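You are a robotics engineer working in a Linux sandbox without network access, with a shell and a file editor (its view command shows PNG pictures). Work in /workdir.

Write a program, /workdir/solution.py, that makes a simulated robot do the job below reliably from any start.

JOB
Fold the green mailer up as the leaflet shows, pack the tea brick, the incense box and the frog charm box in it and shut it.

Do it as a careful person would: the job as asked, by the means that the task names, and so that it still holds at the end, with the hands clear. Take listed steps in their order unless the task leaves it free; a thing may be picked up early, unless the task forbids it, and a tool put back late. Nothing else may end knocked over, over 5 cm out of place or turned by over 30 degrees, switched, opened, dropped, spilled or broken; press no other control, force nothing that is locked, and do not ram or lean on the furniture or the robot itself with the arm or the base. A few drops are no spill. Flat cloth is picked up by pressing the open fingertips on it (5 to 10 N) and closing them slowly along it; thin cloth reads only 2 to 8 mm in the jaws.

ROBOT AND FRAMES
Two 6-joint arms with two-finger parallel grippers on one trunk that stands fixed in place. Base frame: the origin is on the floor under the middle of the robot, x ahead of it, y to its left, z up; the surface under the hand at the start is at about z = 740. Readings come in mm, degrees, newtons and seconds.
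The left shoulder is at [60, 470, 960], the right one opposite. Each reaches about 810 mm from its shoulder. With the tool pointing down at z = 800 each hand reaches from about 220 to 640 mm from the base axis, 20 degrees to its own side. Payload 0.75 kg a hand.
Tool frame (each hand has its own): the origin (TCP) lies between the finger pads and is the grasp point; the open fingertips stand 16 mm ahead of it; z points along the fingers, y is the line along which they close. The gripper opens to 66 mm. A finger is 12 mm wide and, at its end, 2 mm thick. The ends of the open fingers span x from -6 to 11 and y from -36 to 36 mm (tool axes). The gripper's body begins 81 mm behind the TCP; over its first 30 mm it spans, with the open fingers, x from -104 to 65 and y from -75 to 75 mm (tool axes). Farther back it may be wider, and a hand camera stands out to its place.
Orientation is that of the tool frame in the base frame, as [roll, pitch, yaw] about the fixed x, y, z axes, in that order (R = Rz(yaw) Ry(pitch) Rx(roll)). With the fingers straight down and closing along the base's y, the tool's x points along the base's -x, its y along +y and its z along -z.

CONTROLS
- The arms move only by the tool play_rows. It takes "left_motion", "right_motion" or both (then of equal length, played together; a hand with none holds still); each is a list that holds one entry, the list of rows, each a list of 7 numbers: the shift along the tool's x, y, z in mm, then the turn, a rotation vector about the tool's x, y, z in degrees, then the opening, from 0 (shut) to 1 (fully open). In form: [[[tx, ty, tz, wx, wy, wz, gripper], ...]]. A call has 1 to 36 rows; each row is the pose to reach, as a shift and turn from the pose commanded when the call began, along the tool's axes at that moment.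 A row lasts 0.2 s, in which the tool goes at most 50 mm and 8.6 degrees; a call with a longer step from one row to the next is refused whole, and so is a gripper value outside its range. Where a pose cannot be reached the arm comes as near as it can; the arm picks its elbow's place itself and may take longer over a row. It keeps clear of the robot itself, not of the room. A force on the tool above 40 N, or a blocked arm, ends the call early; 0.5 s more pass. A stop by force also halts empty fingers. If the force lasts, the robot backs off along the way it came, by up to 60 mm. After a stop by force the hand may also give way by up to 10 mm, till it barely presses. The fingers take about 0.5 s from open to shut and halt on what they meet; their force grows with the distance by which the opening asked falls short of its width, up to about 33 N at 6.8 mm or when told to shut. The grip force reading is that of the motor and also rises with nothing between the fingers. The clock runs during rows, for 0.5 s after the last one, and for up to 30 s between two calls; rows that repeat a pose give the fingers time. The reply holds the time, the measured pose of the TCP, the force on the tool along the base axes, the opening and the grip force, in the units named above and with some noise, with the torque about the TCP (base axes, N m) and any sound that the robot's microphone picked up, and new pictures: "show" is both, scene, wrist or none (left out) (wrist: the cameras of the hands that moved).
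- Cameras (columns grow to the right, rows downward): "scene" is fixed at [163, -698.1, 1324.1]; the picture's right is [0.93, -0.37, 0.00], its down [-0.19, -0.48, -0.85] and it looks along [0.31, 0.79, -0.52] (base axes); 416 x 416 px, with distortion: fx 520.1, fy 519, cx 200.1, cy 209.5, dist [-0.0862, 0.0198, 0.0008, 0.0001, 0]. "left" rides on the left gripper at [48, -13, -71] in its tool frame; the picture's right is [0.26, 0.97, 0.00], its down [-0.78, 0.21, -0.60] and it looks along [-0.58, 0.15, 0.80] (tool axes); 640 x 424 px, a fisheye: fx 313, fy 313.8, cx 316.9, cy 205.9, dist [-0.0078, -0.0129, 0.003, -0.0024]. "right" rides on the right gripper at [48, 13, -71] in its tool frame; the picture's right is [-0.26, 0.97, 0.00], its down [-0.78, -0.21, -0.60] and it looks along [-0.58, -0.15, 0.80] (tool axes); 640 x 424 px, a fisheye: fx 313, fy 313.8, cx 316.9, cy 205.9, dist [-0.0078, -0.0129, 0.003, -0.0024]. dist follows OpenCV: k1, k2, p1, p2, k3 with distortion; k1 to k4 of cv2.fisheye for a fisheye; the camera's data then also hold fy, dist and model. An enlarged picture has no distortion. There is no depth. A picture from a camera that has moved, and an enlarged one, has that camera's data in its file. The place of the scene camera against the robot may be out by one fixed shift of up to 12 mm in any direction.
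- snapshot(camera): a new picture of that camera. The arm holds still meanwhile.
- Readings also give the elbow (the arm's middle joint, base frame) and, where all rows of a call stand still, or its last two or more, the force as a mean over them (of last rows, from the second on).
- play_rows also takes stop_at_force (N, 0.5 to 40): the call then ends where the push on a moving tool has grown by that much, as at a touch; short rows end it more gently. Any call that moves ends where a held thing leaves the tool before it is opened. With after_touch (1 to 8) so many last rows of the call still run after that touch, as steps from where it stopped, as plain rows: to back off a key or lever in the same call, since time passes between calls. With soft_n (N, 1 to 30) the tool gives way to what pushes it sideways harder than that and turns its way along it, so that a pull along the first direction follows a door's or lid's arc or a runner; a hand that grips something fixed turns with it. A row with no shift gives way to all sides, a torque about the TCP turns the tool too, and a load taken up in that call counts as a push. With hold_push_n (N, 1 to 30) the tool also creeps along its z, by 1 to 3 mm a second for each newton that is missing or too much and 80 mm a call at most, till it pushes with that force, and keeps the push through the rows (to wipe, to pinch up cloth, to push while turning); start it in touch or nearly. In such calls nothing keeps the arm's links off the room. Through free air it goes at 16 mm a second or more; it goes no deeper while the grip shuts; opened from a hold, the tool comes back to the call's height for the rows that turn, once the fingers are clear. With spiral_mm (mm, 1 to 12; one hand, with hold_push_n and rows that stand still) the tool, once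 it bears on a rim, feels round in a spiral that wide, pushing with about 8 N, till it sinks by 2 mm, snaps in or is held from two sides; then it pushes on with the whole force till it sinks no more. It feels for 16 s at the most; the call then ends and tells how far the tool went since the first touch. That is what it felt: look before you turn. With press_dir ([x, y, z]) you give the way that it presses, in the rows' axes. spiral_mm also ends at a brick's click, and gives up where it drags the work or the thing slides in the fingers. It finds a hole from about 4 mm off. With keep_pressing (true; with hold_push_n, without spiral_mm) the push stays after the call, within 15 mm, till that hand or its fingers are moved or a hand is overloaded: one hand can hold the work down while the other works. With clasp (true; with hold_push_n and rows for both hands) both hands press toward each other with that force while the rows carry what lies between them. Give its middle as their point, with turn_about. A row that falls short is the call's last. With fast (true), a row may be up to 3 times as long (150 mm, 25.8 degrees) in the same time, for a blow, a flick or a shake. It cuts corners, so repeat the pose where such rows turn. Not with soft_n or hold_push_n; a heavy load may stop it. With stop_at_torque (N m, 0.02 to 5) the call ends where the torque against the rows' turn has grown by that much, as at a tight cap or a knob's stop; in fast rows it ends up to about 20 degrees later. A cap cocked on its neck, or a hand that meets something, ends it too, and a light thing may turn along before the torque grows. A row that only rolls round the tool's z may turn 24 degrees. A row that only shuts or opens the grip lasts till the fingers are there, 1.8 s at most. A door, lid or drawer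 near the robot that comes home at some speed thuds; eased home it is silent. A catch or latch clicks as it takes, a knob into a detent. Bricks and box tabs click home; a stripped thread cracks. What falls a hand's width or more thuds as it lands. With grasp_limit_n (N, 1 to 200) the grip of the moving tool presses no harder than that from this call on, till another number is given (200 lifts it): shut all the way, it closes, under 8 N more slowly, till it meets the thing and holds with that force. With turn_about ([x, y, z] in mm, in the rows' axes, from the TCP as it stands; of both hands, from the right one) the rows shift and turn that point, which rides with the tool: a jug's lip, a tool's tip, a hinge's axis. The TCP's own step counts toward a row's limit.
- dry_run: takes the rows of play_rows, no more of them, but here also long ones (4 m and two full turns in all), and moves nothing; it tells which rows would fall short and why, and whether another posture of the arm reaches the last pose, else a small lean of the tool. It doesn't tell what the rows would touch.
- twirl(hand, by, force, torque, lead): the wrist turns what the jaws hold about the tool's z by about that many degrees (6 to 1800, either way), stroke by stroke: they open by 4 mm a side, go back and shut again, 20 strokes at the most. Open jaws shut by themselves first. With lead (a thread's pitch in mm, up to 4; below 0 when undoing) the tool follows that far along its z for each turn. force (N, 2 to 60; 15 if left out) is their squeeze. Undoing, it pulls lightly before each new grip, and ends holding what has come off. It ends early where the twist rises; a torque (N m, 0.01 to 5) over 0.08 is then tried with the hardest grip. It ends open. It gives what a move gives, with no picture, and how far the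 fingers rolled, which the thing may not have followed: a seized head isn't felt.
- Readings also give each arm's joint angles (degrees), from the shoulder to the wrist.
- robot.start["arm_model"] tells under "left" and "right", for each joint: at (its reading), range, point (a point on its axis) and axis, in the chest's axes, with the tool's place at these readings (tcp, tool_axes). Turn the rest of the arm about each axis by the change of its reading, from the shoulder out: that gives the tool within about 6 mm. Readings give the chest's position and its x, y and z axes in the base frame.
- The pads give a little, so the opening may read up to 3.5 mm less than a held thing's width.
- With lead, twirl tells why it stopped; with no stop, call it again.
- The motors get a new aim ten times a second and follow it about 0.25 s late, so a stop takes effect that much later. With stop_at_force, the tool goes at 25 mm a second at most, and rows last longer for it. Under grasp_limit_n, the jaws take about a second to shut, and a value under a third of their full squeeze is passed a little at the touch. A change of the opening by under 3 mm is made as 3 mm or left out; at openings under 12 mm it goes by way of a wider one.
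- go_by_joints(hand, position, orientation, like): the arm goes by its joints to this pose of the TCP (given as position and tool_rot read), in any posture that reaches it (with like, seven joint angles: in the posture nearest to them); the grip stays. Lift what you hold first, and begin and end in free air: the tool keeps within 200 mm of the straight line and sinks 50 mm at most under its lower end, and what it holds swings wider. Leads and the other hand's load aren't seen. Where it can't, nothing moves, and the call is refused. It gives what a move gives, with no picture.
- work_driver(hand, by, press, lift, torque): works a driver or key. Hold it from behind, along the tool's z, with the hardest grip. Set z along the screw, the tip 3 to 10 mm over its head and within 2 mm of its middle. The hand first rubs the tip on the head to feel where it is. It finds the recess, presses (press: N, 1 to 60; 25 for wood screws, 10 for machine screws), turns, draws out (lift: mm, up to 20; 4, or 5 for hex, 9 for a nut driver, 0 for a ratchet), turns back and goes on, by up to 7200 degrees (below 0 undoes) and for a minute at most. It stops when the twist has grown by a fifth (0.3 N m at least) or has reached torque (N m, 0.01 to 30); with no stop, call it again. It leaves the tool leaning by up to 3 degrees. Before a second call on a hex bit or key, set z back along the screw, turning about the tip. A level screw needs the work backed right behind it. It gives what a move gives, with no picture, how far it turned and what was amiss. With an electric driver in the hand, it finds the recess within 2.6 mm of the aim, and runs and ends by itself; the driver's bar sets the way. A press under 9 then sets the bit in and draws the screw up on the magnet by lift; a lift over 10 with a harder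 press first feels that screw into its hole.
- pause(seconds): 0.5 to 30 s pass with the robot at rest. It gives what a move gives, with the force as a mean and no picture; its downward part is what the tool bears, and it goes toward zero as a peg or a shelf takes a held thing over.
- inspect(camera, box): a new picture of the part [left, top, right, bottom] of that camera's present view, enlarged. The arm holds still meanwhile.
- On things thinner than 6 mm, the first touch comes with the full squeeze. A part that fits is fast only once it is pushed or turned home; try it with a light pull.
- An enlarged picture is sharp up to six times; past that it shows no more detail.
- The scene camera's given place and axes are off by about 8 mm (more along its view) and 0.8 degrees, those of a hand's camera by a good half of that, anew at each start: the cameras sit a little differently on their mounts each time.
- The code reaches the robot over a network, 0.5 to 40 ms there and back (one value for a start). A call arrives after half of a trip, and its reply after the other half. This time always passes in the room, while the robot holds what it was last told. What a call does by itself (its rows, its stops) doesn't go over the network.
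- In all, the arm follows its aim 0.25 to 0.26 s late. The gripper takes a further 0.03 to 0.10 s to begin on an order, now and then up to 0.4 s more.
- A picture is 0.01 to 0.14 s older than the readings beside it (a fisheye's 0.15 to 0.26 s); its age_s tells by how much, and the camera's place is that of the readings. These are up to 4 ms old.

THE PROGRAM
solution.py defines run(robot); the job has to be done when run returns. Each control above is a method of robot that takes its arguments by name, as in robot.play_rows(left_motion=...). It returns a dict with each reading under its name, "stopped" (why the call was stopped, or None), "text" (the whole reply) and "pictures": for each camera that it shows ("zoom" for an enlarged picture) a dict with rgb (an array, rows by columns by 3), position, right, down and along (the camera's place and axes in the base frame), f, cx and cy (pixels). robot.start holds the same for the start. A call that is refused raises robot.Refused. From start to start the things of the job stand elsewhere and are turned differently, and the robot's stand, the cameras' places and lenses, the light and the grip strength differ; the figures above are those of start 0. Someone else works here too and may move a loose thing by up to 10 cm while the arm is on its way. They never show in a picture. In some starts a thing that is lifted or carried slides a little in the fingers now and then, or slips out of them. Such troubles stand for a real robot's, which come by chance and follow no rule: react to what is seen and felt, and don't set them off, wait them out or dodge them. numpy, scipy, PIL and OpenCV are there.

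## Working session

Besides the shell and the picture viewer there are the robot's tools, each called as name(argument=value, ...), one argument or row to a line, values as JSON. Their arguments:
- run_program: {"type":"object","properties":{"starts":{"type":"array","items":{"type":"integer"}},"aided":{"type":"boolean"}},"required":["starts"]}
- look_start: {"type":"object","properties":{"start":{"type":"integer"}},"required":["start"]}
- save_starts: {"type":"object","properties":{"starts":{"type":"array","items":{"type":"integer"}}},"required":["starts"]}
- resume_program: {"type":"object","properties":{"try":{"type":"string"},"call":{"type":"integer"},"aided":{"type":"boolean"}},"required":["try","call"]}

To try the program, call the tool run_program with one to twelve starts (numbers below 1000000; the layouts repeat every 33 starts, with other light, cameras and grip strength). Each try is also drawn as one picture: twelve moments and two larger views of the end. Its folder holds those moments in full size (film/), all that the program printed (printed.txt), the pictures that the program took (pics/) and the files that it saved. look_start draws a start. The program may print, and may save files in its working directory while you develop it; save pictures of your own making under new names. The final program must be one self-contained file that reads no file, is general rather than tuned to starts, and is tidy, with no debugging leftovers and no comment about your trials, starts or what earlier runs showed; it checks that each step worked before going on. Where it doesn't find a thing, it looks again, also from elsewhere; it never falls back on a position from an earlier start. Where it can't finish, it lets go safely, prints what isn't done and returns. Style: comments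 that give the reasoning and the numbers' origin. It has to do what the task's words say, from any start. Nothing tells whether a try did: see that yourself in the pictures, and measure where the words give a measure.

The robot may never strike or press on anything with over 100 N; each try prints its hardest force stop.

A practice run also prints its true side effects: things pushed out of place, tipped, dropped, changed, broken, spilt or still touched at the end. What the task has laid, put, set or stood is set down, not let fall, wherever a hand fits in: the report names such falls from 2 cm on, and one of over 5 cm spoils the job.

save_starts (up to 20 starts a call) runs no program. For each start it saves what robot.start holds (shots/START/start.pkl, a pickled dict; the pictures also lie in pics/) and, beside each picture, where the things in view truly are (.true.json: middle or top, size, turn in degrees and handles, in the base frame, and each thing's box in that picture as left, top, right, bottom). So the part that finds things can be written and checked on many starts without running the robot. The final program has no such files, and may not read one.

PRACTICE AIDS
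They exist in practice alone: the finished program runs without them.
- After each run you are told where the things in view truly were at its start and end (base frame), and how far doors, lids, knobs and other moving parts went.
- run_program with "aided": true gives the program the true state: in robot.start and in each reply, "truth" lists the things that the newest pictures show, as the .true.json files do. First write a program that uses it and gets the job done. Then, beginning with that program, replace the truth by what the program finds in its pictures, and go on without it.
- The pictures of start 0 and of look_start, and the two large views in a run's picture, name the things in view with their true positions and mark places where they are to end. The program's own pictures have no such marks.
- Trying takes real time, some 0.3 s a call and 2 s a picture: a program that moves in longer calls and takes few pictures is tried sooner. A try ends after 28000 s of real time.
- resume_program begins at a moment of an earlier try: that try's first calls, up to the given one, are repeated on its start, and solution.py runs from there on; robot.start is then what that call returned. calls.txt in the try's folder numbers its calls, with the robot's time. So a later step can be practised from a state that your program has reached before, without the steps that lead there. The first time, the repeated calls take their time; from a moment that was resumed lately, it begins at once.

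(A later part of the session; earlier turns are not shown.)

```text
truly, at the end (base frame, mm): green mailer left wall top middle [390.0, 93.0, 808.0], turned to 94.6 degrees (shut 90.0, open 0.0); green mailer right wall top middle [395.0, -78.0, 808.0], turned to 94.2 degrees (shut 90.0, open 0.0); green mailer left outer wall middle [390.0, 96.0, 775.0], turned to 89.6 degrees (shut 90.0, open 0.0); green mailer left lid wing middle [393.0, 84.0, 782.0], turned to 92.2 degrees (shut 90.0, open 0.0); green mailer left inner wall middle [391.0, 89.0, 775.0], turned to 84.7 degrees (shut 90.0, open 0.0); green mailer right outer wall middle [395.0, -81.0, 775.0], turned to 89.6 degrees (shut 90.0, open 0.0); green mailer right lid wing middle [396.0, -69.0, 782.0], turned to 91.2 degrees (shut 90.0, open 0.0); green mailer right inner wall middle [394.0, -74.0, 775.0], turned to 85.1 degrees (shut 90.0, open 0.0); green mailer lid middle [393.0, 8.0, 806.0], turned to 91.5 degrees (shut 90.0, open 0.0); green mailer front wall middle [342.0, 6.0, 775.0], turned to 89.2 degrees (shut 90.0, open 0.0); green mailer tuck flap middle [345.0, 7.0, 774.0], turned to 88.1 degrees (shut 90.0, open 0.0); green mailer back wall middle [442.0, 9.0, 775.0], turned to 91.1 degrees (shut 90.0, open 0.0); white mug lid middle [345.0, 490.0, 755.0], turned -90.0 degrees; small yellow cup middle [360.0, -500.0, 759.0], turned -90.0 degrees; small teal cup middle [450.0, -500.0, 759.0], turned -90.0 degrees; small white cup middle [540.0, -500.0, 759.0], turned -90.0 degrees
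truly, parts that move: green mailer left back ear turns from 90 (shut) to 0 (open) degrees: 0 at the start, -29.2 to 172 on the way, 89.5 at the end; green mailer back wall turns from 90 (shut) to 0 (open) degrees: -0 at the start, -0 to 149.2 on the way, 91.1 at the end; green mailer left outer wall turns from 90 (shut) to 0 (open) degrees: -0 at the start, -0 to 90.6 on the way, 89.6 at the end; green mailer left lid wing turns from 90 (shut) to 0 (open) degrees: 0 at the start, 0 to 172 on the way, 92.2 at the end; green mailer lid turns from 90 (shut) to 0 (open) degrees: -0 at the start, -2 to 91.5 on the way, 91.5 at the end; green mailer left wall top turns from 90 (shut) to 0 (open) degrees: -0 at the start, -0.7 to 99.3 on the way, 94.6 at the end; green mailer left inner wall turns from 90 (shut) to 0 (open) degrees: -0 at the start, -0 to 114.9 on the way, 84.7 at the end; green mailer right inner wall turns from 90 (shut) to 0 (open) degrees: -0 at the start, -0 to 112.2 on the way, 85.1 at the end
END 770 2220.2

start 79: the program ran to its end; ended at 2067 s after 715 calls; force stops 1, the hardest at 40 N; side effects: none; picture: runs/115_start79/film.png
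truly, at the start (base frame, mm): green mailer middle [338.0, 37.0, 741.0], turned -81.0 degrees; tea brick middle [495.0, 279.0, 748.0], turned -47.0 degrees; green mailer inside top [342.0, 38.0, 743.0], turned -81.0 degrees; incense box middle [460.0, -281.0, 748.0], turned 114.0 degrees; frog charm box middle [507.0, -137.0, 748.0], turned 34.0 degrees; green mailer right wall top middle [364.0, -120.0, 741.0], turned to -0.0 degrees (shut 90.0, open 0.0); green mailer right inner wall middle [370.0, -155.0, 741.0], turned to -0.0 degrees (shut 90.0, open 0.0); green mailer right outer wall middle [358.0, -84.0, 741.0], turned to -0.0 degrees (shut 90.0, open 0.0); green mailer right front ear middle [274.0, -82.0, 741.0], turned to -0.0 degrees (shut 90.0, open 0.0); green mailer right back ear middle [437.0, -55.0, 741.0], turned to 0.0 degrees (shut 90.0, open 0.0); green mailer left front ear middle [239.0, 129.0, 741.0], turned to -0.0 degrees (shut 90.0, open 0.0); green mailer left outer wall middle [318.0, 157.0, 741.0], turned to -0.0 degrees (shut 90.0, open 0.0); green mailer front wall middle [256.0, 23.0, 741.0], turned to 0.0 degrees (shut 90.0, open 0.0); green mailer left wall top middle [312.0, 194.0, 741.0], turned to -0.0 degrees (shut 90.0, open 0.0); green mailer left inner wall middle [306.0, 229.0, 741.0], turned to -0.0 degrees (shut 90.0, open 0.0); green mailer left back ear middle [402.0, 156.0, 741.0], turned to 0.0 degrees (shut 90.0, open 0.0)
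truly, at the end (base frame, mm): green mailer left wall top middle [396.0, 89.0, 808.0], turned to 94.9 degrees (shut 90.0, open 0.0); green mailer right wall top middle [395.0, -81.0, 808.0], turned to 94.8 degrees (shut 90.0, open 0.0); green mailer left outer wall middle [396.0, 92.0, 775.0], turned to 89.6 degrees (shut 90.0, open 0.0); green mailer left lid wing middle [398.0, 80.0, 782.0], turned to 92.5 degrees (shut 90.0, open 0.0); green mailer right outer wall middle [395.0, -85.0, 775.0], turned to 89.6 degrees (shut 90.0, open 0.0); green mailer left inner wall middle [396.0, 85.0, 775.0], turned to 84.5 degrees (shut 90.0, open 0.0); green mailer right lid wing middle [397.0, -73.0, 782.0], turned to 90.0 degrees (shut 90.0, open 0.0); green mailer right inner wall middle [395.0, -77.0, 775.0], turned to 84.5 degrees (shut 90.0, open 0.0); green mailer lid middle [396.0, 4.0, 806.0], turned to 91.5 degrees (shut 90.0, open 0.0); green mailer front wall middle [344.0, 4.0, 775.0], turned to 89.2 degrees (shut 90.0, open 0.0); green mailer tuck flap middle [347.0, 4.0, 774.0], turned to 88.1 degrees (shut 90.0, open 0.0); green mailer back wall middle [445.0, 4.0, 775.0], turned to 91.1 degrees (shut 90.0, open 0.0); small teal cup middle [400.0, -450.0, 759.0], turned -90.0 degrees; small yellow cup middle [310.0, -450.0, 759.0], turned -90.0 degrees; small white cup middle [490.0, -450.0, 759.0], turned -90.0 degrees; stepped side middle [425.0, -540.0, 811.0], turned -90.0 degrees
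truly, parts that move: green mailer right wall top turns from 90 (shut) to 0 (open) degrees: -0 at the start, -0.5 to 110.6 on the way, 94.8 at the end; green mailer right inner wall turns from 90 (shut) to 0 (open) degrees: -0 at the start, -0 to 108.5 on the way, 84.5 at the end; green mailer right outer wall turns from 90 (shut) to 0 (open) degrees: -0 at the start, -0.1 to 90.4 on the way, 89.6 at the end; green mailer right front ear turns from 90 (shut) to 0 (open) degrees: -0 at the start, -30.4 to 172 on the way, 89.4 at the end; green mailer right back ear turns from 90 (shut) to 0 (open) degrees: 0 at the start, -34.2 to 172 on the way, 89.4 at the end; green mailer left front ear turns from 90 (shut) to 0 (open) degrees: -0 at the start, -30.4 to 171.2 on the way, 89.4 at the end; green mailer left outer wall turns from 90 (shut) to 0 (open) degrees: -0 at the start, -6.9 to 90.4 on the way, 89.6 at the end; green mailer front wall turns from 90 (shut) to 0 (open) degrees: 0 at the start, 0 to 149.7 on the way, 89.2 at the end
END 715 2066.5

start 81: the program ran to its end; ended at 2152 s after 786 calls; force stops 2, the hardest at 43 N; side effects: post frog is still touched; picture: runs/115_start81/film.png
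truly, at the start (base frame, mm): green mailer middle [300.0, 86.0, 741.0], turned -83.0 degrees; tea brick middle [506.0, 316.0, 748.0], turned 121.0 degrees; green mailer inside top [304.0, 87.0, 743.0], turned -83.0 degrees; incense box middle [563.0, -66.0, 748.0], turned -23.0 degrees; frog charm box middle [420.0, -176.0, 748.0], turned 163.0 degrees; green mailer left outer wall middle [285.0, 207.0, 741.0], turned to -0.0 degrees (shut 90.0, open 0.0); green mailer left back ear middle [369.0, 203.0, 741.0], turned to 0.0 degrees (shut 90.0, open 0.0); green mailer back wall middle [383.0, 96.0, 741.0], turned to -0.0 degrees (shut 90.0, open 0.0); green mailer right wall top middle [319.0, -71.0, 741.0], turned to -0.0 degrees (shut 90.0, open 0.0); green mailer right inner wall middle [323.0, -107.0, 741.0], turned to -0.0 degrees (shut 90.0, open 0.0); green mailer left wall top middle [281.0, 244.0, 741.0], turned to -0.0 degrees (shut 90.0, open 0.0); green mailer right outer wall middle [315.0, -35.0, 741.0], turned to -0.0 degrees (shut 90.0, open 0.0); green mailer right front ear middle [231.0, -30.0, 741.0], turned to -0.0 degrees (shut 90.0, open 0.0); green mailer left front ear middle [205.0, 183.0, 741.0], turned to -0.0 degrees (shut 90.0, open 0.0); green mailer front wall middle [217.0, 76.0, 741.0], turned to -0.0 degrees (shut 90.0, open 0.0); green mailer left inner wall middle [277.0, 280.0, 741.0], turned to -0.0 degrees (shut 90.0, open 0.0)
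truly, at the end (base frame, mm): green mailer middle [378.0, 48.0, 741.0], turned -104.0 degrees; tea brick middle [394.0, 67.0, 751.0], turned -14.0 degrees; green mailer inside top [382.0, 47.0, 743.0], turned -104.0 degrees; incense box middle [376.0, 20.0, 751.0], turned -15.0 degrees; frog charm box middle [341.0, -215.0, 954.0], turned -146.0 degrees; green mailer left lid wing middle [454.0, 134.0, 857.0], turned to 0.1 degrees (shut 90.0, open 0.0); green mailer left wall top middle [399.0, 131.0, 808.0], turned to 91.3 degrees (shut 90.0, open 0.0); green mailer tuck flap middle [428.0, 36.0, 936.0], turned to 6.5 degrees (shut 90.0, open 0.0); green mailer right lid wing middle [404.0, -63.0, 857.0], turned to -1.8 degrees (shut 90.0, open 0.0); green mailer left front ear middle [371.0, 138.0, 774.0], turned to 89.4 degrees (shut 90.0, open 0.0); green mailer left outer wall middle [400.0, 134.0, 775.0], turned to 89.6 degrees (shut 90.0, open 0.0); green mailer left inner wall middle [398.0, 127.0, 776.0], turned to 88.1 degrees (shut 90.0, open 0.0); green mailer lid middle [429.0, 36.0, 857.0], turned to -2.7 degrees (shut 90.0, open 0.0); green mailer front wall middle [329.0, 61.0, 775.0], turned to 89.5 degrees (shut 90.0, open 0.0); green mailer right wall top middle [357.0, -34.0, 809.0], turned to 85.1 degrees (shut 90.0, open 0.0); green mailer back wall middle [427.0, 36.0, 775.0], turned to 90.3 degrees (shut 90.0, open 0.0)
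truly, parts that move: green mailer left outer wall turns from 90 (shut) to 0 (open) degrees: -0 at the start, -0 to 90.4 on the way, 89.6 at the end; green mailer left back ear turns from 90 (shut) to 0 (open) degrees: 0 at the start, -29 to 170.6 on the way, 89.4 at the end; green mailer back wall turns from 90 (shut) to 0 (open) degrees: -0 at the start, -0 to 149.2 on the way, 90.3 at the end; green mailer right wall top turns from 90 (shut) to 0 (open) degrees: -0 at the start, -0.3 to 100.6 on the way, 85.1 at the end; green mailer right inner wall turns from 90 (shut) to 0 (open) degrees: -0 at the start, -0 to 110.7 on the way, 94.3 at the end; green mailer left wall top turns from 90 (shut) to 0 (open) degrees: -0 at the start, -0.4 to 107.8 on the way, 91.3 at the end; green mailer right outer wall turns from 90 (shut) to 0 (open) degrees: -0 at the start, -0 to 90.4 on the way, 89.6 at the end; green mailer right front ear turns from 90 (shut) to 0 (open) degrees: -0 at the start, -27 to 171 on the way, 89.4 at the end
FAIL 782 Refused('it found no way there; nothing moved')

start 84: the program ran to its end; ended at 2051 s after 697 calls; force stops 0; side effects: none; picture: runs/115_start84/film.png
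truly, at the start (base frame, mm): green mailer middle [311.0, -37.0, 741.0], turned -87.0 degrees; tea brick middle [470.0, 244.0, 748.0], turned 100.0 degrees; green mailer inside top [315.0, -37.0, 743.0], turned -87.0 degrees; incense box middle [585.0, -204.0, 748.0], turned -34.0 degrees; frog charm box middle [539.0, -322.0, 748.0], turned -45.0 degrees; green mailer left wall top middle [303.0, 122.0, 741.0], turned to -0.0 degrees (shut 90.0, open 0.0); green mailer left outer wall middle [305.0, 85.0, 741.0], turned to -0.0 degrees (shut 90.0, open 0.0); green mailer left inner wall middle [301.0, 158.0, 741.0], turned to -0.0 degrees (shut 90.0, open 0.0); green mailer left back ear middle [388.0, 74.0, 741.0], turned to 0.0 degrees (shut 90.0, open 0.0); green mailer left front ear middle [223.0, 66.0, 741.0], turned to -0.0 degrees (shut 90.0, open 0.0); green mailer right back ear middle [399.0, -140.0, 741.0], turned to 0.0 degrees (shut 90.0, open 0.0); green mailer left lid wing middle [471.0, 73.0, 741.0], turned to 0.0 degrees (shut 90.0, open 0.0); green mailer right wall top middle [319.0, -196.0, 741.0], turned to -0.0 degrees (shut 90.0, open 0.0); green mailer right outer wall middle [317.0, -159.0, 741.0], turned to -0.0 degrees (shut 90.0, open 0.0); green mailer right inner wall middle [321.0, -231.0, 741.0], turned to -0.0 degrees (shut 90.0, open 0.0); green mailer back wall middle [395.0, -33.0, 741.0], turned to -0.0 degrees (shut 90.0, open 0.0)
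truly, at the end (base frame, mm): green mailer right wall top middle [389.0, -81.0, 808.0], turned to 94.8 degrees (shut 90.0, open 0.0); green mailer left wall top middle [404.0, 89.0, 808.0], turned to 94.9 degrees (shut 90.0, open 0.0); green mailer right outer wall middle [388.0, -84.0, 775.0], turned to 89.6 degrees (shut 90.0, open 0.0); green mailer left outer wall middle [405.0, 92.0, 775.0], turned to 89.6 degrees (shut 90.0, open 0.0); green mailer right lid wing middle [391.0, -72.0, 782.0], turned to 91.6 degrees (shut 90.0, open 0.0); green mailer left lid wing middle [406.0, 79.0, 782.0], turned to 92.9 degrees (shut 90.0, open 0.0); green mailer right inner wall middle [389.0, -77.0, 775.0], turned to 84.5 degrees (shut 90.0, open 0.0); green mailer left inner wall middle [404.0, 85.0, 775.0], turned to 84.5 degrees (shut 90.0, open 0.0); green mailer lid middle [397.0, 4.0, 806.0], turned to 91.5 degrees (shut 90.0, open 0.0); green mailer front wall middle [346.0, 9.0, 775.0], turned to 89.2 degrees (shut 90.0, open 0.0); green mailer back wall middle [446.0, -1.0, 775.0], turned to 91.1 degrees (shut 90.0, open 0.0); white mug lid middle [345.0, 490.0, 755.0], turned -90.0 degrees; small yellow cup middle [360.0, -500.0, 759.0], turned -90.0 degrees; small teal cup middle [450.0, -500.0, 759.0], turned -90.0 degrees; small white cup middle [540.0, -500.0, 759.0], turned -90.0 degrees; clear cover middle [490.0, 565.0, 796.0], turned -90.0 degrees
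truly, parts that move: green mailer left wall top turns from 90 (shut) to 0 (open) degrees: -0 at the start, -0.8 to 112.6 on the way, 94.9 at the end; green mailer left outer wall turns from 90 (shut) to 0 (open) degrees: -0 at the start, -6.6 to 90.4 on the way, 89.6 at the end; green mailer left inner wall turns from 90 (shut) to 0 (open) degrees: -0 at the start, -0 to 110.5 on the way, 84.5 at the end; green mailer left back ear turns from 90 (shut) to 0 (open) degrees: 0 at the start, -29.8 to 172 on the way, 89.5 at the end; green mailer left front ear turns from 90 (shut) to 0 (open) degrees: -0 at the start, -29.3 to 172 on the way, 89.4 at the end; green mailer right back ear turns from 90 (shut) to 0 (open) degrees: 0 at the start, -29.8 to 171.3 on the way, 89.5 at the end; green mailer left lid wing turns from 90 (shut) to 0 (open) degrees: 0 at the start, 0 to 168.2 on the way, 92.9 at the end; green mailer right wall top turns from 90 (shut) to 0 (open) degrees: -0 at the start, -0.8 to 110.2 on the way, 94.8 at the end
END 697 2050.9

start 86: the program ran to its end; ended at 1966 s after 675 calls; force stops 0; side effects: none; picture: runs/115_start86/film.png
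truly, at the start (base frame, mm): green mailer middle [243.0, -48.0, 741.0], turned -82.0 degrees; tea brick middle [483.0, 245.0, 748.0], turned -84.0 degrees; green mailer inside top [247.0, -48.0, 743.0], turned -82.0 degrees; incense box middle [467.0, -272.0, 748.0], turned -176.0 degrees; frog charm box middle [383.0, -267.0, 748.0], turned 99.0 degrees; green mailer left back ear middle [311.0, 69.0, 741.0], turned to 0.0 degrees (shut 90.0, open 0.0); green mailer left lid wing middle [394.0, 74.0, 741.0], turned to 0.0 degrees (shut 90.0, open 0.0); green mailer left outer wall middle [227.0, 73.0, 741.0], turned to -0.0 degrees (shut 90.0, open 0.0); green mailer left wall top middle [222.0, 109.0, 741.0], turned to -0.0 degrees (shut 90.0, open 0.0); green mailer back wall middle [327.0, -37.0, 741.0], turned to -0.0 degrees (shut 90.0, open 0.0); green mailer lid middle [408.0, -26.0, 741.0], turned to -0.0 degrees (shut 90.0, open 0.0); green mailer left inner wall middle [218.0, 145.0, 741.0], turned to -0.0 degrees (shut 90.0, open 0.0); small teal cup middle [400.0, -450.0, 759.0], turned -90.0 degrees; small white cup middle [490.0, -450.0, 759.0], turned -90.0 degrees; green mailer tuck flap middle [486.0, -16.0, 741.0], turned to -0.0 degrees (shut 90.0, open 0.0); stepped side middle [425.0, -540.0, 811.0], turned -90.0 degrees
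truly, at the end (base frame, mm): green mailer right wall top middle [397.0, -81.0, 808.0], turned to 94.5 degrees (shut 90.0, open 0.0); green mailer left wall top middle [396.0, 90.0, 809.0], turned to 88.5 degrees (shut 90.0, open 0.0); green mailer right outer wall middle [397.0, -84.0, 775.0], turned to 89.6 degrees (shut 90.0, open 0.0); green mailer right lid wing middle [399.0, -72.0, 782.0], turned to 90.9 degrees (shut 90.0, open 0.0); green mailer right inner wall middle [397.0, -77.0, 775.0], turned to 84.8 degrees (shut 90.0, open 0.0); green mailer left outer wall middle [396.0, 93.0, 775.0], turned to 89.6 degrees (shut 90.0, open 0.0); green mailer left lid wing middle [398.0, 82.0, 782.0], turned to 89.4 degrees (shut 90.0, open 0.0); green mailer left inner wall middle [396.0, 86.0, 776.0], turned to 90.9 degrees (shut 90.0, open 0.0); green mailer lid middle [397.0, 4.0, 806.0], turned to 91.5 degrees (shut 90.0, open 0.0); green mailer front wall middle [346.0, 4.0, 775.0], turned to 89.2 degrees (shut 90.0, open 0.0); green mailer tuck flap middle [349.0, 4.0, 774.0], turned to 88.1 degrees (shut 90.0, open 0.0); green mailer back wall middle [447.0, 5.0, 775.0], turned to 91.1 degrees (shut 90.0, open 0.0); small teal cup middle [400.0, -450.0, 759.0], turned -90.0 degrees; small yellow cup middle [310.0, -450.0, 759.0], turned -90.0 degrees; small white cup middle [490.0, -450.0, 759.0], turned -90.0 degrees; stepped side middle [425.0, -540.0, 811.0], turned -90.0 degrees
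truly, parts that move: green mailer left back ear turns from 90 (shut) to 0 (open) degrees: 0 at the start, -29.4 to 169 on the way, 89.4 at the end; green mailer left lid wing turns from 90 (shut) to 0 (open) degrees: 0 at the start, 0 to 167.3 on the way, 89.4 at the end; green mailer left outer wall turns from 90 (shut) to 0 (open) degrees: -0 at the start, -0 to 90.4 on the way, 89.6 at the end; green mailer left wall top turns from 90 (shut) to 0 (open) degrees: -0 at the start, -0.3 to 102.9 on the way, 88.5 at the end; green mailer back wall turns from 90 (shut) to 0 (open) degrees: -0 at the start, -0 to 149.3 on the way, 91.1 at the end; green mailer lid turns from 90 (shut) to 0 (open) degrees: -0 at the start, -3.1 to 91.5 on the way, 91.5 at the end; green mailer left inner wall turns from 90 (shut) to 0 (open) degrees: -0 at the start, -0 to 111.1 on the way, 90.9 at the end; green mailer tuck flap turns from 90 (shut) to 0 (open) degrees: -0 at the start, -18.3 to 128.7 on the way, 88.1 at the end
END 675 1966.0
```

```bash
cd /workdir; python3 dev/retry.py runs/115_start* | cut -c1-230; cat runs/115_start81/marks.txt | tr '\n' ' '
```

```text
115_start67
   80 again setting the frog charm box a 1 s0 #1
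   145 again lifting the front wall 1 s0 #1
   663 again folding the wings -1 s0 #1
115_start69
   133 again lifting the front wall 1 s0 #1
   335 T:the right hand cannot make its stroke') @stand_back_wall,push_over
   341 again standing the back wall up -1 s0 #1
115_start72
   284 again folding the ears in 1 s0 #1
115_start73
   79 again setting the incense box asid 1 s0 #1
115_start75
   267 again folding the ears in 1 s0 #1
115_start77
   66 again setting the tea brick aside 1 s0 #1
   292 again folding the ears in 1 s0 #1
   682 again folding the wings -1 s0 #1
115_start79
   262 T:a move was cut short: stopped in row 5 (left hand): the force @fold_ear,go
   275 again folding the ears in 1 s0 #1
115_start81
   538 T:a move was cut short: stopped in row 8 (right hand): the forc @put_in,move
   550 again packing the incense box 1 s0 #1
   556 T:a move was cut short: stopped in row 3 (right hand): the forc @put_in,move
   568 again packing the incense box 1 s0 #2
   637 T:a move was cut short: out of reach') @put_in,pick
   655 again packing the frog charm box 1 s0 #1
   782 T:it found no way there; nothing moved') @trial,pack
115_start84
   252 again folding the ears in 1 s0 #1
   560 T:a move was cut short: stopped in row 16 (right hand): the hel @put_in,move
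   572 again packing the incense box 1 s0 #1
115_start86
cal 54 make_room 96 front1 119 back 184 square 210 raise_walls 225 ears 294 fold_ears 294 side1 402 side-1 492 make_sides 492 
```

```bash
cd /workdir; cat src/i_pack.py
```

```text
    # -- The three small boxes

    LEAN = 13  # of the hand in the mailer: its camera then misses the lid, and its fingers the front wall, by 5 mm
    LEANS = (LEAN, 0, 26)  # on the open table

    def holding(self, at, yaw, lean=LEAN, grip=0.):
        """The hand on an item whose underside's middle is `at`. It holds it 4 mm behind the middle, 5 mm up."""
        return Pose(at + rz(yaw) @ vec(4, 0, 5), rz(yaw) @ upright(180, -lean), grip)

    def local(self, item):
        return self.frame.T @ (item.at - self.mailer.origin), item.yaw - self.mailer.yaw

    def carries(self, item, to, yaws, leans):
        """The best way to take the item to a place, at one of the yaws: room, arm, and poses from above the item
        to above the place. It is carried low, so that it cannot fall far."""
        at, yaw = self.local(item)
        cloud, best, low = self.standing([item.name]), (0, None, None), 24 * UP
        for arm, lean, first in itertools.product(self.arms.values(), leans, (yaw, yaw + 180)):
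            grasp = self.holding(at, first, lean, (item.size[1] + 20) / 66)
            enter = [grasp.moved(80 * UP), grasp, grasp]
            room = min(self.clearance(arm, enter, cloud), 30) - abs(lean - self.LEAN) / 6
            room += np.clip(clutter_distance(hand_points(*self.to_base(grasp), 1)) / 20, -4, 0)
            if room <= max(best[0], 13):
                continue
            for last, order in itertools.product(yaws, (1, 3, 1 / 3)):
                short = wrap(last - first)
                for spin in (short, short - 360 * np.sign(short)):
                    way = [self.holding(at + k * (to - at) + low, first + k ** order * spin, lean, item.size[1] / 66)
                           for k in np.linspace(0, 1, 13 + int(abs(spin) / 8))]
                    if room - abs(spin) / 90 > best[0]:
                        score = min(room, self.clearance(arm, enter + way, cloud)) - abs(spin) / 90
                        best = max(best, (score, arm, enter + way), key=lambda option: option[0])
        return best

    def drag(self, item):
        """Draws an item that lies too far off for a grip nearer, with a fingertip on its top."""
        at, _ = self.local(item)
        arm = self.arms[1 if item.at[1] > 0 else -1]
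        cloud = np.vstack([self.mailer.cloud(), *(points for name, points in self.things.items() if name != item.name)])
        around = KDTree(cloud[cloud[:, 2] < TABLE + 25, :2])

        def merit(step):
            room = min(around.query((item.cloud() + k * step)[:, :2])[0].min() for k in (.3, .65, 1))
            return 5 * min(room, 14) - norm((item.at + step - (450, 300 * arm.sign, TABLE)))
        step = self.frame.T @ max((length * rz(way)[:, 0] for way in range(90, 271, 15) for length in (35, 65)), key=merit)
        top, back = at + item.size[2] * UP, self.frame.T @ (arm.shoulder - item.at)

        def stroke(look, lean):
            pose = Pose(top, rz(atan2(back[1], back[0])) @ upright(look, lean))
            return [pose.moved(50 * UP), pose.moved(10 * UP), pose], [pose.moved(step), pose.moved(step + 50 * UP)]
        strokes = {(look, lean): stroke(look, lean) for look in range(0, 360, 45) for lean in (15, 25, 35, 45, 55)}
        down, away = self.ranked(arm, strokes, [item.name])[0]
        self.approach(arm, down + away)
        self.go(arm, down[1])
        self.go(arm, down[2], down[2].moved(push=-7 * UP), speed=2)
        self.go(arm, away[0].moved(push=-7 * UP + step / 35), speed=6)
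        self.peek_arm(arm, 'dragged')
        self.lift_off(arm, 50 * UP)
        item.at = item.at + self.frame @ step
        self.things[item.name] = item.cloud()
        self.find_items()

    def is_still_there(self, item, arm, within):
        """Whether the hand over the item sees it within so many mm, and 1.5 times as many degrees, of where it was."""
        at, yaw = item.at, item.yaw
        if not self.look_at(item, arm):
            self.find_items()
            return False
        return norm(item.at - at) < within and abs(wrap(2 * (item.yaw - yaw))) / 2 < 1.5 * within

    def pick(self, item, to, yaws, leans):
        """Takes the item up and carries it to just above a place; returns the arm that holds it."""
        for _ in range(9):
            room, arm, poses = self.carries(item, to, yaws, leans)
            self.report('carry', item.name, arm and arm.name, room)
            if room < 13:
                self.drag(item)
                continue
            self.stand_back(self.arms[-arm.sign])
            self.approach(arm, poses)
            grasp = poses[1]
            if self.is_still_there(item, arm, 2):
                self.go(arm, grasp.moved(20 * UP))
                if self.is_still_there(item, arm, 7):
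                    break
        else:
            raise Trouble(f'the {item.name} cannot be gripped')
        self.go(arm, grasp, speed=5)
        self.go(arm, *[grasp.moved(grip=0)] * 6, grasp_limit_n=8)
        self.peek_arm(arm, 'gripped')
        if abs(arm.gap - item.size[1]) > 6:
            raise Trouble(f'the {item.name} is not in the jaws')
        arm.load = item
        del self.things[item.name]
        self.go(arm, *(pose.moved(grip=0) for pose in poses[3:]), slips=False)
        self.peek_arm(arm, 'carried')
        return arm

    def release(self, arm, spare):
        """Opens the jaws by so many mm and goes up."""
        item, pose = arm.load, self.aim(arm).moved(grip=min((arm.gap + spare) / 66, 1))
        arm.load, heading = None, atan2(*(self.frame @ pose.axes[:, 1])[1::-1]) - 90
        item.at, item.yaw = self.mailer.origin + self.frame @ (pose.at * (1, 1, 0)) - 4 * rz(heading)[:, 0], heading
        self.go(arm, pose, pose, grasp_limit_n=200)
        self.go(arm, *(pose.moved(-height * pose.axes[:, 2]) for height in (20, 85)), speed=8)
        self.things[item.name] = item.cloud()

    def move(self, item, to, yaw):
        arm = self.pick(item, to, (yaw, yaw + 180), self.LEANS)
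        self.go(arm, self.aim(arm).moved(-24 * UP), speed=4, slips=False)
        self.release(arm, 18)
        self.is_still_there(item, arm, 0)

    def needed_room(self, slant):
        """Points of the table that the blank will pass over, or on which the fingers will work."""
        now, slant = vec(self.mailer.x, self.mailer.y, self.mailer.yaw), vec(*slant)
        square, shares = vec(*SQUARE_PLACE), np.linspace(0, 1, 9)
        clouds = [Mailer(*now + k * (slant - now)).cloud() for k in shares]
        clouds += [Mailer(*slant + k * (square - slant), {'back': 90}).cloud() for k in shares]
        clouds.append(block_points(vec(-145, -50, 0), vec(305, 50, 1)) @ rz(slant[2]).T + (*slant[:2], TABLE))
        clouds.append(block_points(vec(-60, -370, 0), vec(40, 370, 1)) + (*square[:2], TABLE))
        cloud = np.vstack(clouds)
        return KDTree(cloud[cloud[:, 2] < TABLE + 25, :2])

    def is_in_the_way(self, item, needed):
        return needed.query(item.cloud()[:, :2])[0].min() < 9

    def free_places(self, item, needed):
        """Places (point, yaw) on the item's side of the work where it is out of the way, the best first."""
        others = KDTree(np.vstack([points for name, points in self.things.items() if name != item.name])[:, :2])
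        moved, options = copy.copy(item), []
        for x, y, moved.yaw in itertools.product(range(290, 571, 10), range(-320, 341, 10), range(0, 180, 45)):
            # Behind the left end of the work stands a tall cover, which the hand has to miss.
            if y * item.at[1] > 0 and abs(y) > 150 and (x < 420 or -320 < y < 260):
                moved.at = vec(x, y, TABLE)
                points = moved.cloud()[:, :2]
                room = min(needed.query(points)[0].min(), others.query(points)[0].min() - 10,
                           points[:, 0].min() - TABLE_EDGE + 8, 610 - points[:, 0].max(), 28)
                if room > 13:
                    options.append((room - norm(moved.at - item.at) / 40, moved.at, moved.yaw))
        return [option[1:] for option in sorted(options, key=lambda option: -option[0])]

    def set_aside(self, item, needed):
        self.hands_off()
        self.face(1)
        for at, yaw in self.free_places(item, needed)[:60:6]:
            to, yaw = self.frame.T @ (at - self.mailer.origin), yaw - self.mailer.yaw
            if self.carries(item, to, (yaw, yaw + 180), self.LEANS)[0] > 13:
                self.report('aside', item.name, at, yaw + self.mailer.yaw)
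                return self.move(item, to, yaw)
        self.drag(item)

    def put_in(self, item, y, height):
        """Sets the item down in the mailer, its long side along x, 8 mm clear of the back wall and of the tuck flap."""
        self.hands_off()
        self.face(1)
        side = np.sign(item.at[1])
        beside = vec(-15, 270 * side, 0)
        if self.carries(item, beside, [0], [self.LEAN])[0] < 16:
            self.report('aside', 'regrip', item.name)
            self.move(item, beside, 0)  # to be gripped anew, the way that the mailer takes it
        arm = self.pick(item, beside, [0], [self.LEAN])
        self.locate()
        self.go(arm, *(self.holding(vec(*at), 0) for at in ((-15, 170 * side, 40), (-15, 150 * side, 84), (-6, y, 84))), slips=False)
        self.peek_arm(arm, 'over')
        place = self.holding(vec(4, y, CARD + height), 0)
        self.go(arm, place.moved(22 * UP - X), speed=10, slips=False)
        self.go(arm, place, speed=4)
        self.peek_arm(arm, 'down')
        self.release(arm, 5)
        if not self.look_inside(item, CARD + height):
            self.find_items()
        self.peek_arm(arm, 'left')
```

```bash
cd /workdir; awk '$1>=520' runs/115_start81/trace.txt | cut -c1-200 | head -120
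```

```text
520    left at -56 213 227 miss -0.2 -0.3 1.0 F 2 -0 -0 gap 65.5 | m 404.3 -5.0 -2.9 tea 3 23 11 1/0 inc 162 -53 8 -20/0 fro 114 -250 8 49/0
520 # packing the tea brick 1 stage 1 [1] m 409 -5 -3 
520 # packing the incense box 1 stage 0 [0] m 409 -5 -3 
520      aside regrip incense box
520      carry incense box None 0
520      choose (90, 15) 12.7
524    dragged at 130 -114 17 miss -0.4 1.3 0.6 F -1 0 6 gap 0.0 | m 404.4 -5.2 -2.9 tea 3 23 11 1/0 inc 132 -107 8 -20/0 fro 113 -250 8 49/0
532 item inc w 0.80 ok 534 -121 340 d -1.1 -3.1 4
532 item fro w 0.74 ok 506 -261 225 d -1.0 -1.2 -1
533      carry incense box right 11.8
533      choose (45, 15) 9.0
536 ! ['stopped in row 8 (right hand): the force on the tool passed its limit at 40 N (the readings are from after the stop); the commanded pose is now the measured one']
538 TROUBLE Trouble('a move was cut short: stopped in row 8 (right hand): the force on the tool passed its limit at 40 N (the readings are from after the stop); the commanded pose is now the measured 
544 look 2 0 mis 0 d 0.9 -0.7 -0.0
549 item inc w 0.86 ok 532 -121 340 d -3.1 -3.1 4
549 item fro w 0.72 ok 506 -262 230 d -1.5 -1.7 5
550 # packing the incense box 1 stage 0 [1] m 412 3 -1 W-=-1
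550      aside regrip incense box
550      carry incense box None 0
550      choose (45, 15) 9.0
554 ! ['stopped in row 3 (right hand): the force on the tool passed its limit at 43 N (the readings are from after the stop); the commanded pose is now the measured one']
556 TROUBLE Trouble('a move was cut short: stopped in row 3 (right hand): the force on the tool passed its limit at 43 N (the readings are from after the stop); the commanded pose is now the measured 
562 look 2 0 mis 0 d 1.1 -0.6 0.0
567 item inc w 0.88 ok 533 -119 336 d -2.1 -1.1 -1
567 item fro w 0.75 ok 506 -260 225 d -1.0 -0.7 -1
568 # packing the incense box 1 stage 0 [2] m 419 4 2 front=89 lid=-1
568      aside regrip incense box
568      carry incense box None 0
568      choose (45, 15) 9.0
572    dragged at 76 -180 17 miss 1.9 2.9 1.2 F 2 4 8 gap 0.0 | m 378.0 48.3 -14.4 tea 11 21 11 0/0 inc 168 -182 8 -9/0 fro 200 -268 8 60/0
580 item inc w 0.93 ok 498 -172 338 d -1.4 -1.7 1
580 item fro w 0.75 ok 506 -261 225 d -1.0 -1.2 -1
581      carry incense box right 17.9
583 item inc w 0.99 ok 502 -170 336 d 2.6 -0.2 -0
583      carry incense box right 15.5
585 item inc w 0.99 ok 502 -170 336 d 2.6 -0.2 -0
587 item inc w 0.99 ok 502 -170 336 d 2.6 -0.7 -0
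589    gripped at 71 -175 3 miss -0.5 0.7 -2.1 F 3 2 0 gap 35.4 | m 378.0 48.4 -14.3 tea 11 21 11 0/0 inc 169 -184 8 -9/0 fro 200 -268 8 60/0
590    carried at -19 -271 29 miss 0.5 -1.0 0.5 F 3 1 -1 gap 35.4 | m 378.2 48.2 -14.2 tea 11 21 11 0/0 inc 110 -299 35 17/0 fro 199 -269 8 60/0
594 item inc w 0.99 ok 414 -267 2 d 1.8 -0.4 -0
594      carry incense box right 24.4
598 item inc w 0.99 ok 414 -267 2 d 1.8 -0.9 -0
600 item inc w 0.94 ok 415 -268 4 d 2.3 -1.4 1
602    gripped at -12 -270 5 miss -0.1 -0.2 0.3 F 2 2 0 gap 35.4 | m 378.2 48.2 -14.2 tea 11 21 11 0/0 inc 109 -299 8 16/0 fro 199 -269 8 60/0
603    carried at -12 -271 27 miss -1.1 -1.0 -1.6 F 1 1 -1 gap 35.4 | m 378.2 48.2 -14.2 tea 11 21 11 0/0 inc 110 -299 30 16/0 fro 199 -269 8 60/0
604 look 1 0 mis 0 d 0.6 0.1 0.0
605    over at -3 -27 91 miss -0.6 1.5 2.0 F 0 4 -0 gap 35.4 | m 378.0 48.4 -14.3 tea 11 21 11 0/0 inc -4 -27 95 0/0 fro 200 -268 8 60/0
607    down at 8 -27 10 miss 0.2 0.6 1.8 F -1 -6 0 gap 35.4 | m 378.0 48.4 -14.3 tea 11 21 11 0/0 inc 5 -28 14 -1/1 fro 200 -268 8 60/0
615 item inc w 0.96 ok 381 23 344 d 0.9 1.3 -1
617    left at 56 -251 247 miss 0.5 0.2 3.3 F 0 -0 0 gap 65.0 | m 378.0 48.3 -14.3 tea 11 22 11 0/0 inc 5 -28 11 -1/0 fro 199 -268 8 60/0
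617 # packing the incense box 1 stage 1 [3] m 383 50 -14 
617 # packing the frog charm box 1 stage 0 [0] m 383 50 -14 
617      aside regrip frog charm box
617      carry frog charm box right 29.3
619 item fro w 0.92 ok 510 -259 226 d 3.0 0.8 -0
619      carry frog charm box right 29.3
621 item fro w 0.91 ok 510 -260 226 d 2.5 0.3 -0
623 item fro w 0.93 ok 510 -260 226 d 3.0 0.3 1
625    gripped at 199 -270 5 miss 0.7 1.4 0.5 F -3 -2 1 gap 43.2 | m 378.2 48.2 -14.2 tea 11 22 11 0/0 inc 5 -28 11 -1/0 fro 199 -268 9 60/0
626    carried at -19 -270 29 miss -0.3 0.5 0.3 F -0 1 -1 gap 43.2 | m 377.9 48.3 -14.3 tea 11 22 11 0/0 inc 5 -28 11 -1/0 fro -17 -270 35 0/0
630 item fro w 0.87 ok 299 -208 164 d 1.5 -1.4 -1
630      carry frog charm box right 3.0
630      choose (135, 45) 13.1
635 ! ["right hand out of reach, approached as far as the arm can: row 6 (row 6: the arm would meet the robot's body; short by 5.0 mm and 1.0 degrees)"]
637 TROUBLE Trouble('a move was cut short: out of reach') ['<lambda>:2034', 'put_in:1885', 'pick:1800', 'drag:1778', 'go:946', 'play:943']
639 ! ["right hand out of reach, approached as far as the arm can: row 1 (row 1: the arm would meet the robot's body; short by 8.0 mm and 0.0 degrees)"]
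649 look 2 0 mis 0 d 0.5 -0.8 0.1
654 item fro w 0.79 ok 303 -208 164 d 0.3 -1.5 -2
655 # packing the frog charm box 1 stage 0 [1] m 382 49 -14 
655      aside regrip frog charm box
655      carry frog charm box right 30.0
657 item fro w 0.90 ok 305 -208 164 d 2.3 -1.5 -1
657      carry frog charm box right 30.0
659 item fro w 0.91 ok 305 -208 164 d 2.3 -1.0 -1
661 item fro w 0.93 ok 305 -208 165 d 2.3 -1.5 -1
663    gripped at -16 -268 7 miss -1.0 0.5 2.0 F -1 -1 1 gap 43.5 | m 377.9 48.3 -14.3 tea 11 22 11 0/0 inc 5 -28 11 -1/0 fro -12 -269 9 0/0
664    carried at -18 -270 30 miss 1.3 -0.3 0.7 F -0 1 -2 gap 43.5 | m 377.9 48.3 -14.3 tea 11 22 11 0/0 inc 5 -28 11 -1/0 fro -13 -271 31 1/0
668 item fro w 0.86 ok 301 -211 164 d 2.2 -0.6 -2
668      carry frog charm box right 3.0
668      choose (135, 45) 14.6
674    dragged at 5 -331 19 miss 2.7 3.9 2.2 F 1 5 7 gap 0.0 | m 378.0 48.3 -14.4 tea 11 22 11 0/0 inc 5 -28 11 -1/0 fro 6 -329 8 0/0
684 item fro w 0.45 no 309 -276 112 d 6.5 -4.0 -53
702 item fro w 0.76 ok 304 -272 164 d 1.5 -0.0 -2
703      carry frog charm box right 3.0
703      choose (135, 45) 4.4
709    dragged at 12 -366 13 miss -0.8 -1.1 -4.2 F 1 2 0 gap 0.0 | m 378.0 48.3 -14.3 tea 11 22 11 0/0 inc 5 -28 11 -1/0 fro 16 -251 8 -2/0
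720 item fro w 0.80 ok 334 -198 164 d -0.3 -1.4 -0
721      carry frog charm box right 5.0
721      choose (45, 45) 17.0
727    dragged at 29 -320 12 miss -1.3 -4.8 -4.6 F 2 3 1 gap 0.0 | m 378.0 48.3 -14.4 tea 11 22 11 0/0 inc 5 -28 11 -1/0 fro 23 -266 8 -2/0
737 item fro w 0.80 ok 337 -215 164 d 0.3 -1.9 -0
738      carry frog charm box right 5.0
738      choose (45, 45) 18.0
744    dragged at 40 -326 20 miss 2.3 4.3 2.8 F -1 5 9 gap 0.0 | m 378.2 48.2 -14.2 tea 11 22 11 0/0 inc 5 -28 11 -1/0 fro 40 -322 8 -2/0
754 item fro w 0.80 ok 340 -274 164 d -0.5 -1.4 -0
755      carry frog charm box right 5.0
755      choose (45, 45) 21.9
761    dragged at 49 -353 20 miss 1.1 4.6 2.8 F -0 4 10 gap 0.0 | m 378.2 48.2 -14.2 tea 11 22 11 0/0 inc 5 -28 11 -1/0 fro 52 -350 8 -2/0
771 item fro w 0.81 ok 344 -304 164 d -0.3 -0.3 1
772      carry frog charm box right 5.0
772      choose (90, 45) 20.8
778    dragged at 41 -321 17 miss -0.8 -2.6 -0.3 F -0 -6 13 gap 0.0 | m 378.2 48.2 -14.2 tea 11 22 11 0/0 inc 5 -28 11 -1/0 fro 44 -319 8 -3/0
782 ! refused go_by_joints it found no way there; nothing moved
782 TROUBLE Refused('it found no way there; nothing moved') ['trial:2240', 'pack:2034', 'achieve:1935', '<lambda>:2034', 'put_in:1885', 'pick:1800']
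```

View /workdir/runs/115_start81/film.png

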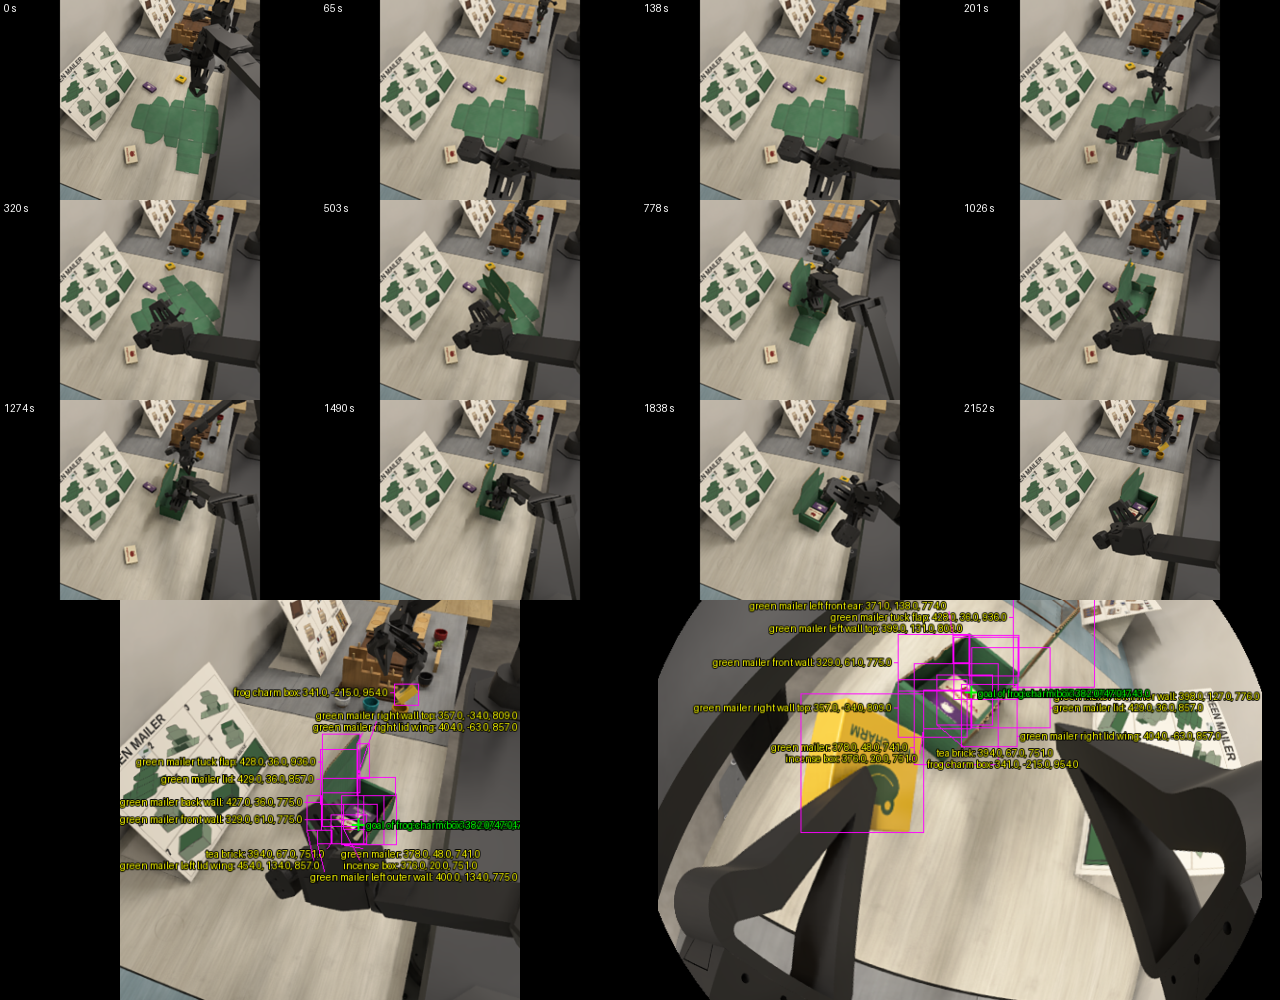

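```bash
cd /workdir; for f in runs/10[3-9]_start*/trace.txt runs/11[05]_start*/trace.txt; do grep -B1 -H "dragged at" $f | grep -v "^--" | sed 's/runs.//; s/.trace.txt//' | awk '{printf "%s ", substr($0,1,75); if(NR%2==0) print ""}' | tr -s ' ' | cut -c1-140; done | grep -v start81; cat > dev/gripmap.py <<'E'
import sys,os
sys.argv=['dry.py','/workdir/tmp/tg.py']
open('/workdir/tmp/tg.py','w').write('''
def trial(b):
    b.mailer=Mailer(402,0,0,{'front':90,'back':90,'lid':0,'tuck':10,**{(w,s):90 for w in('front ear','back ear','side','top','inner') for s in(1,-1)}}); b.locked={1,-1}
    if os.environ.get('FLAT'): b.mailer=Mailer(250,0,0)
    b.things.clear(); i=b.items[0]
    for x in eval(os.environ['XS']):
        row=[]
        for y in eval(os.environ['YS']):
            n=''
            for yaw in(0,45,90,135):
                i.at,i.yaw=vec(x,y,TABLE),yaw; n+='#.'[int(b.carries(i,vec(387-b.mailer.x,270*np.sign(y),0),(0,180),b.LEANS)[0]>=13)]
            row.append(n)
        print(x,*row,flush=True)
''')
os.chdir('/workdir/src'); exec(open('dry.py').read())
E
export OMP_NUM_THREADS=1 V=0 YS='range(-80,-330,-30)'; echo y: -80 -110 -140 -170 -200 -230 -260 -290 -320; (XS='(470,500,530)' python3 dev/gripmap.py > tmp/o1 & XS='(560,590,620)' python3 dev/gripmap.py > tmp/o2; wait); cat tmp/o1 tmp/o2
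```

```text
103_start0-655 choose (90, 15) 29.0 103_start0:659 dragged at 126 -256 18 miss 0.6 1.0 1.0 F 1 2 8 gap 0.0 | 
103_start14-580 choose (135, 15) 22.3 103_start14:584 dragged at 145 280 20 miss 2.1 -1.1 2.9 F 4 -0 8 gap 0.0 
103_start14-672 choose (225, 15) 18.9 103_start14:676 dragged at 142 -255 18 miss 2.0 -0.1 1.8 F 4 1 8 gap 0.0 
103_start4-569 choose (270, 15) 26.2 103_start4:573 dragged at 121 298 19 miss 2.9 0.3 2.5 F 5 -1 8 gap 0.0 | 
103_start4-651 choose (45, 15) 29.0 103_start4:655 dragged at 149 -257 18 miss 3.8 -3.8 1.6 F 5 -2 10 gap 0. 
104_start34-79 choose (45, 15) 29.0 104_start34:83 dragged at 318 -215 18 miss 0.0 2.9 1.5 F -1 3 8 gap 0.0 
104_start36-563 choose (135, 15) 29.0 104_start36:567 dragged at 134 229 18 miss 1.1 -2.4 1.3 F 1 -1 7 gap 0.0 
104_start40-66 choose (45, 15) 15.1 104_start40:70 dragged at 362 -96 17 miss 0.9 2.0 0.8 F 2 3 8 gap 0.0 | 
104_start42-537 choose (45, 15) 19.0 104_start42:541 dragged at 142 -202 18 miss 2.3 -0.5 1.5 F 3 1 9 gap 0.0 
104_start44-54 choose (315, 15) 21.7 104_start44:58 dragged at 329 140 19 miss 0.3 -3.4 2.1 F 1 -3 8 gap 0.0 
104_start48-551 choose (90, 15) 16.9 104_start48:555 dragged at 134 -127 17 miss -0.9 1.1 0.5 F 3 5 6 gap 0.0 
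104_start48-564 choose (90, 15) 10.0 104_start48:568 dragged at 105 -173 16 miss 0.0 1.7 0.2 F 1 3 8 gap 0.0 
108_start63-580 choose (45, 15) 11.2 108_start63:584 dragged at 160 -243 18 miss 0.6 0.0 1.0 F 2 2 6 gap 0.0 
109_start33-645 choose (90, 15) 29.0 109_start33:650 dragged at 113 -253 17 miss 0.9 1.8 -0.0 F 4 3 7 gap 0.0 
109_start47-579 choose (315, 15) 20.1 109_start47:583 dragged at 140 277 21 miss 3.4 -1.3 3.7 F 6 -2 10 gap 0. 
109_start47-627 choose (45, 15) 21.0 109_start47:631 dragged at 139 -261 17 miss 2.3 0.4 1.0 F 5 1 9 gap 0.0 
110_start50-591 choose (180, 15) 25.7 110_start50:595 dragged at 87 -291 18 miss 2.3 -0.2 1.2 F 4 0 9 gap 0.0 
110_start52-536 choose (225, 15) 15.0 110_start52:540 dragged at 154 -248 18 miss 0.7 0.4 1.0 F 1 1 7 gap 0.0 
110_start56-60 choose (45, 15) 22.9 110_start56:64 dragged at 85 -236 0 miss -6.1 -2.0 -16.8 F 5 5 -0 gap 0. 
110_start56-721 choose (45, 15) 28.1 110_start56:725 dragged at 155 -187 17 miss -0.1 2.7 0.6 F 1 2 7 gap 0.0 
110_start56-779 choose (90, 25) 16.8 110_start56:783 dragged at 165 -104 16 miss -1.1 0.9 -1.0 F -0 1 7 gap 0 
110_start56-794 choose (135, 15) 21.8 110_start56:798 dragged at 132 -160 17 miss -0.3 2.4 -0.3 F 0 3 6 gap 0. 
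110_start56-807 choose (315, 15) 23.6 110_start56:812 dragged at 102 -217 17 miss 1.3 1.6 -0.1 F 1 3 9 gap 0.0 
115_start67-67 choose (45, 15) 29.0 115_start67:71 dragged at 319 -215 18 miss -0.1 2.6 0.8 F 1 4 7 gap 0.0 
115_start69-558 choose (135, 15) 29.0 115_start69:562 dragged at 134 236 19 miss 1.4 -1.9 1.5 F 4 -3 8 gap 0.0 
115_start73-66 choose (45, 15) 13.4 115_start73:70 dragged at 364 -95 17 miss 1.3 2.1 0.9 F 2 3 8 gap 0.0 | 
115_start75-585 choose (45, 15) 16.8 115_start75:589 dragged at 146 -196 17 miss 2.6 0.4 1.1 F 7 3 8 gap 0.0 
115_start77-54 choose (315, 15) 21.7 115_start77:58 dragged at 330 140 19 miss 1.0 -3.0 2.3 F 3 -5 8 gap 0.0 
115_start84-538 choose (45, 15) 29.0 115_start84:542 dragged at 143 -229 16 miss 1.6 -0.1 -0.2 F 3 3 7 gap 0. 
y: -80 -110 -140 -170 -200 -230 -260 -290 -320
470 #### #### #### ##.. .... .... .... .... ....
500 #### ###. ###. ##.. .... .... .... .... ....
530 #### #### ##.. .#.. .... .... .... .... ....
layout 22  ok cpu 12 sim 0 calls 0
560 #### #..# #..# .... .... .... .... .... ....
590 #### #### #### .### .### .### .### .### .###
620 #### #### #### #### #### #### #### #### ####
layout 22  ok cpu 4 sim 0 calls 0
```

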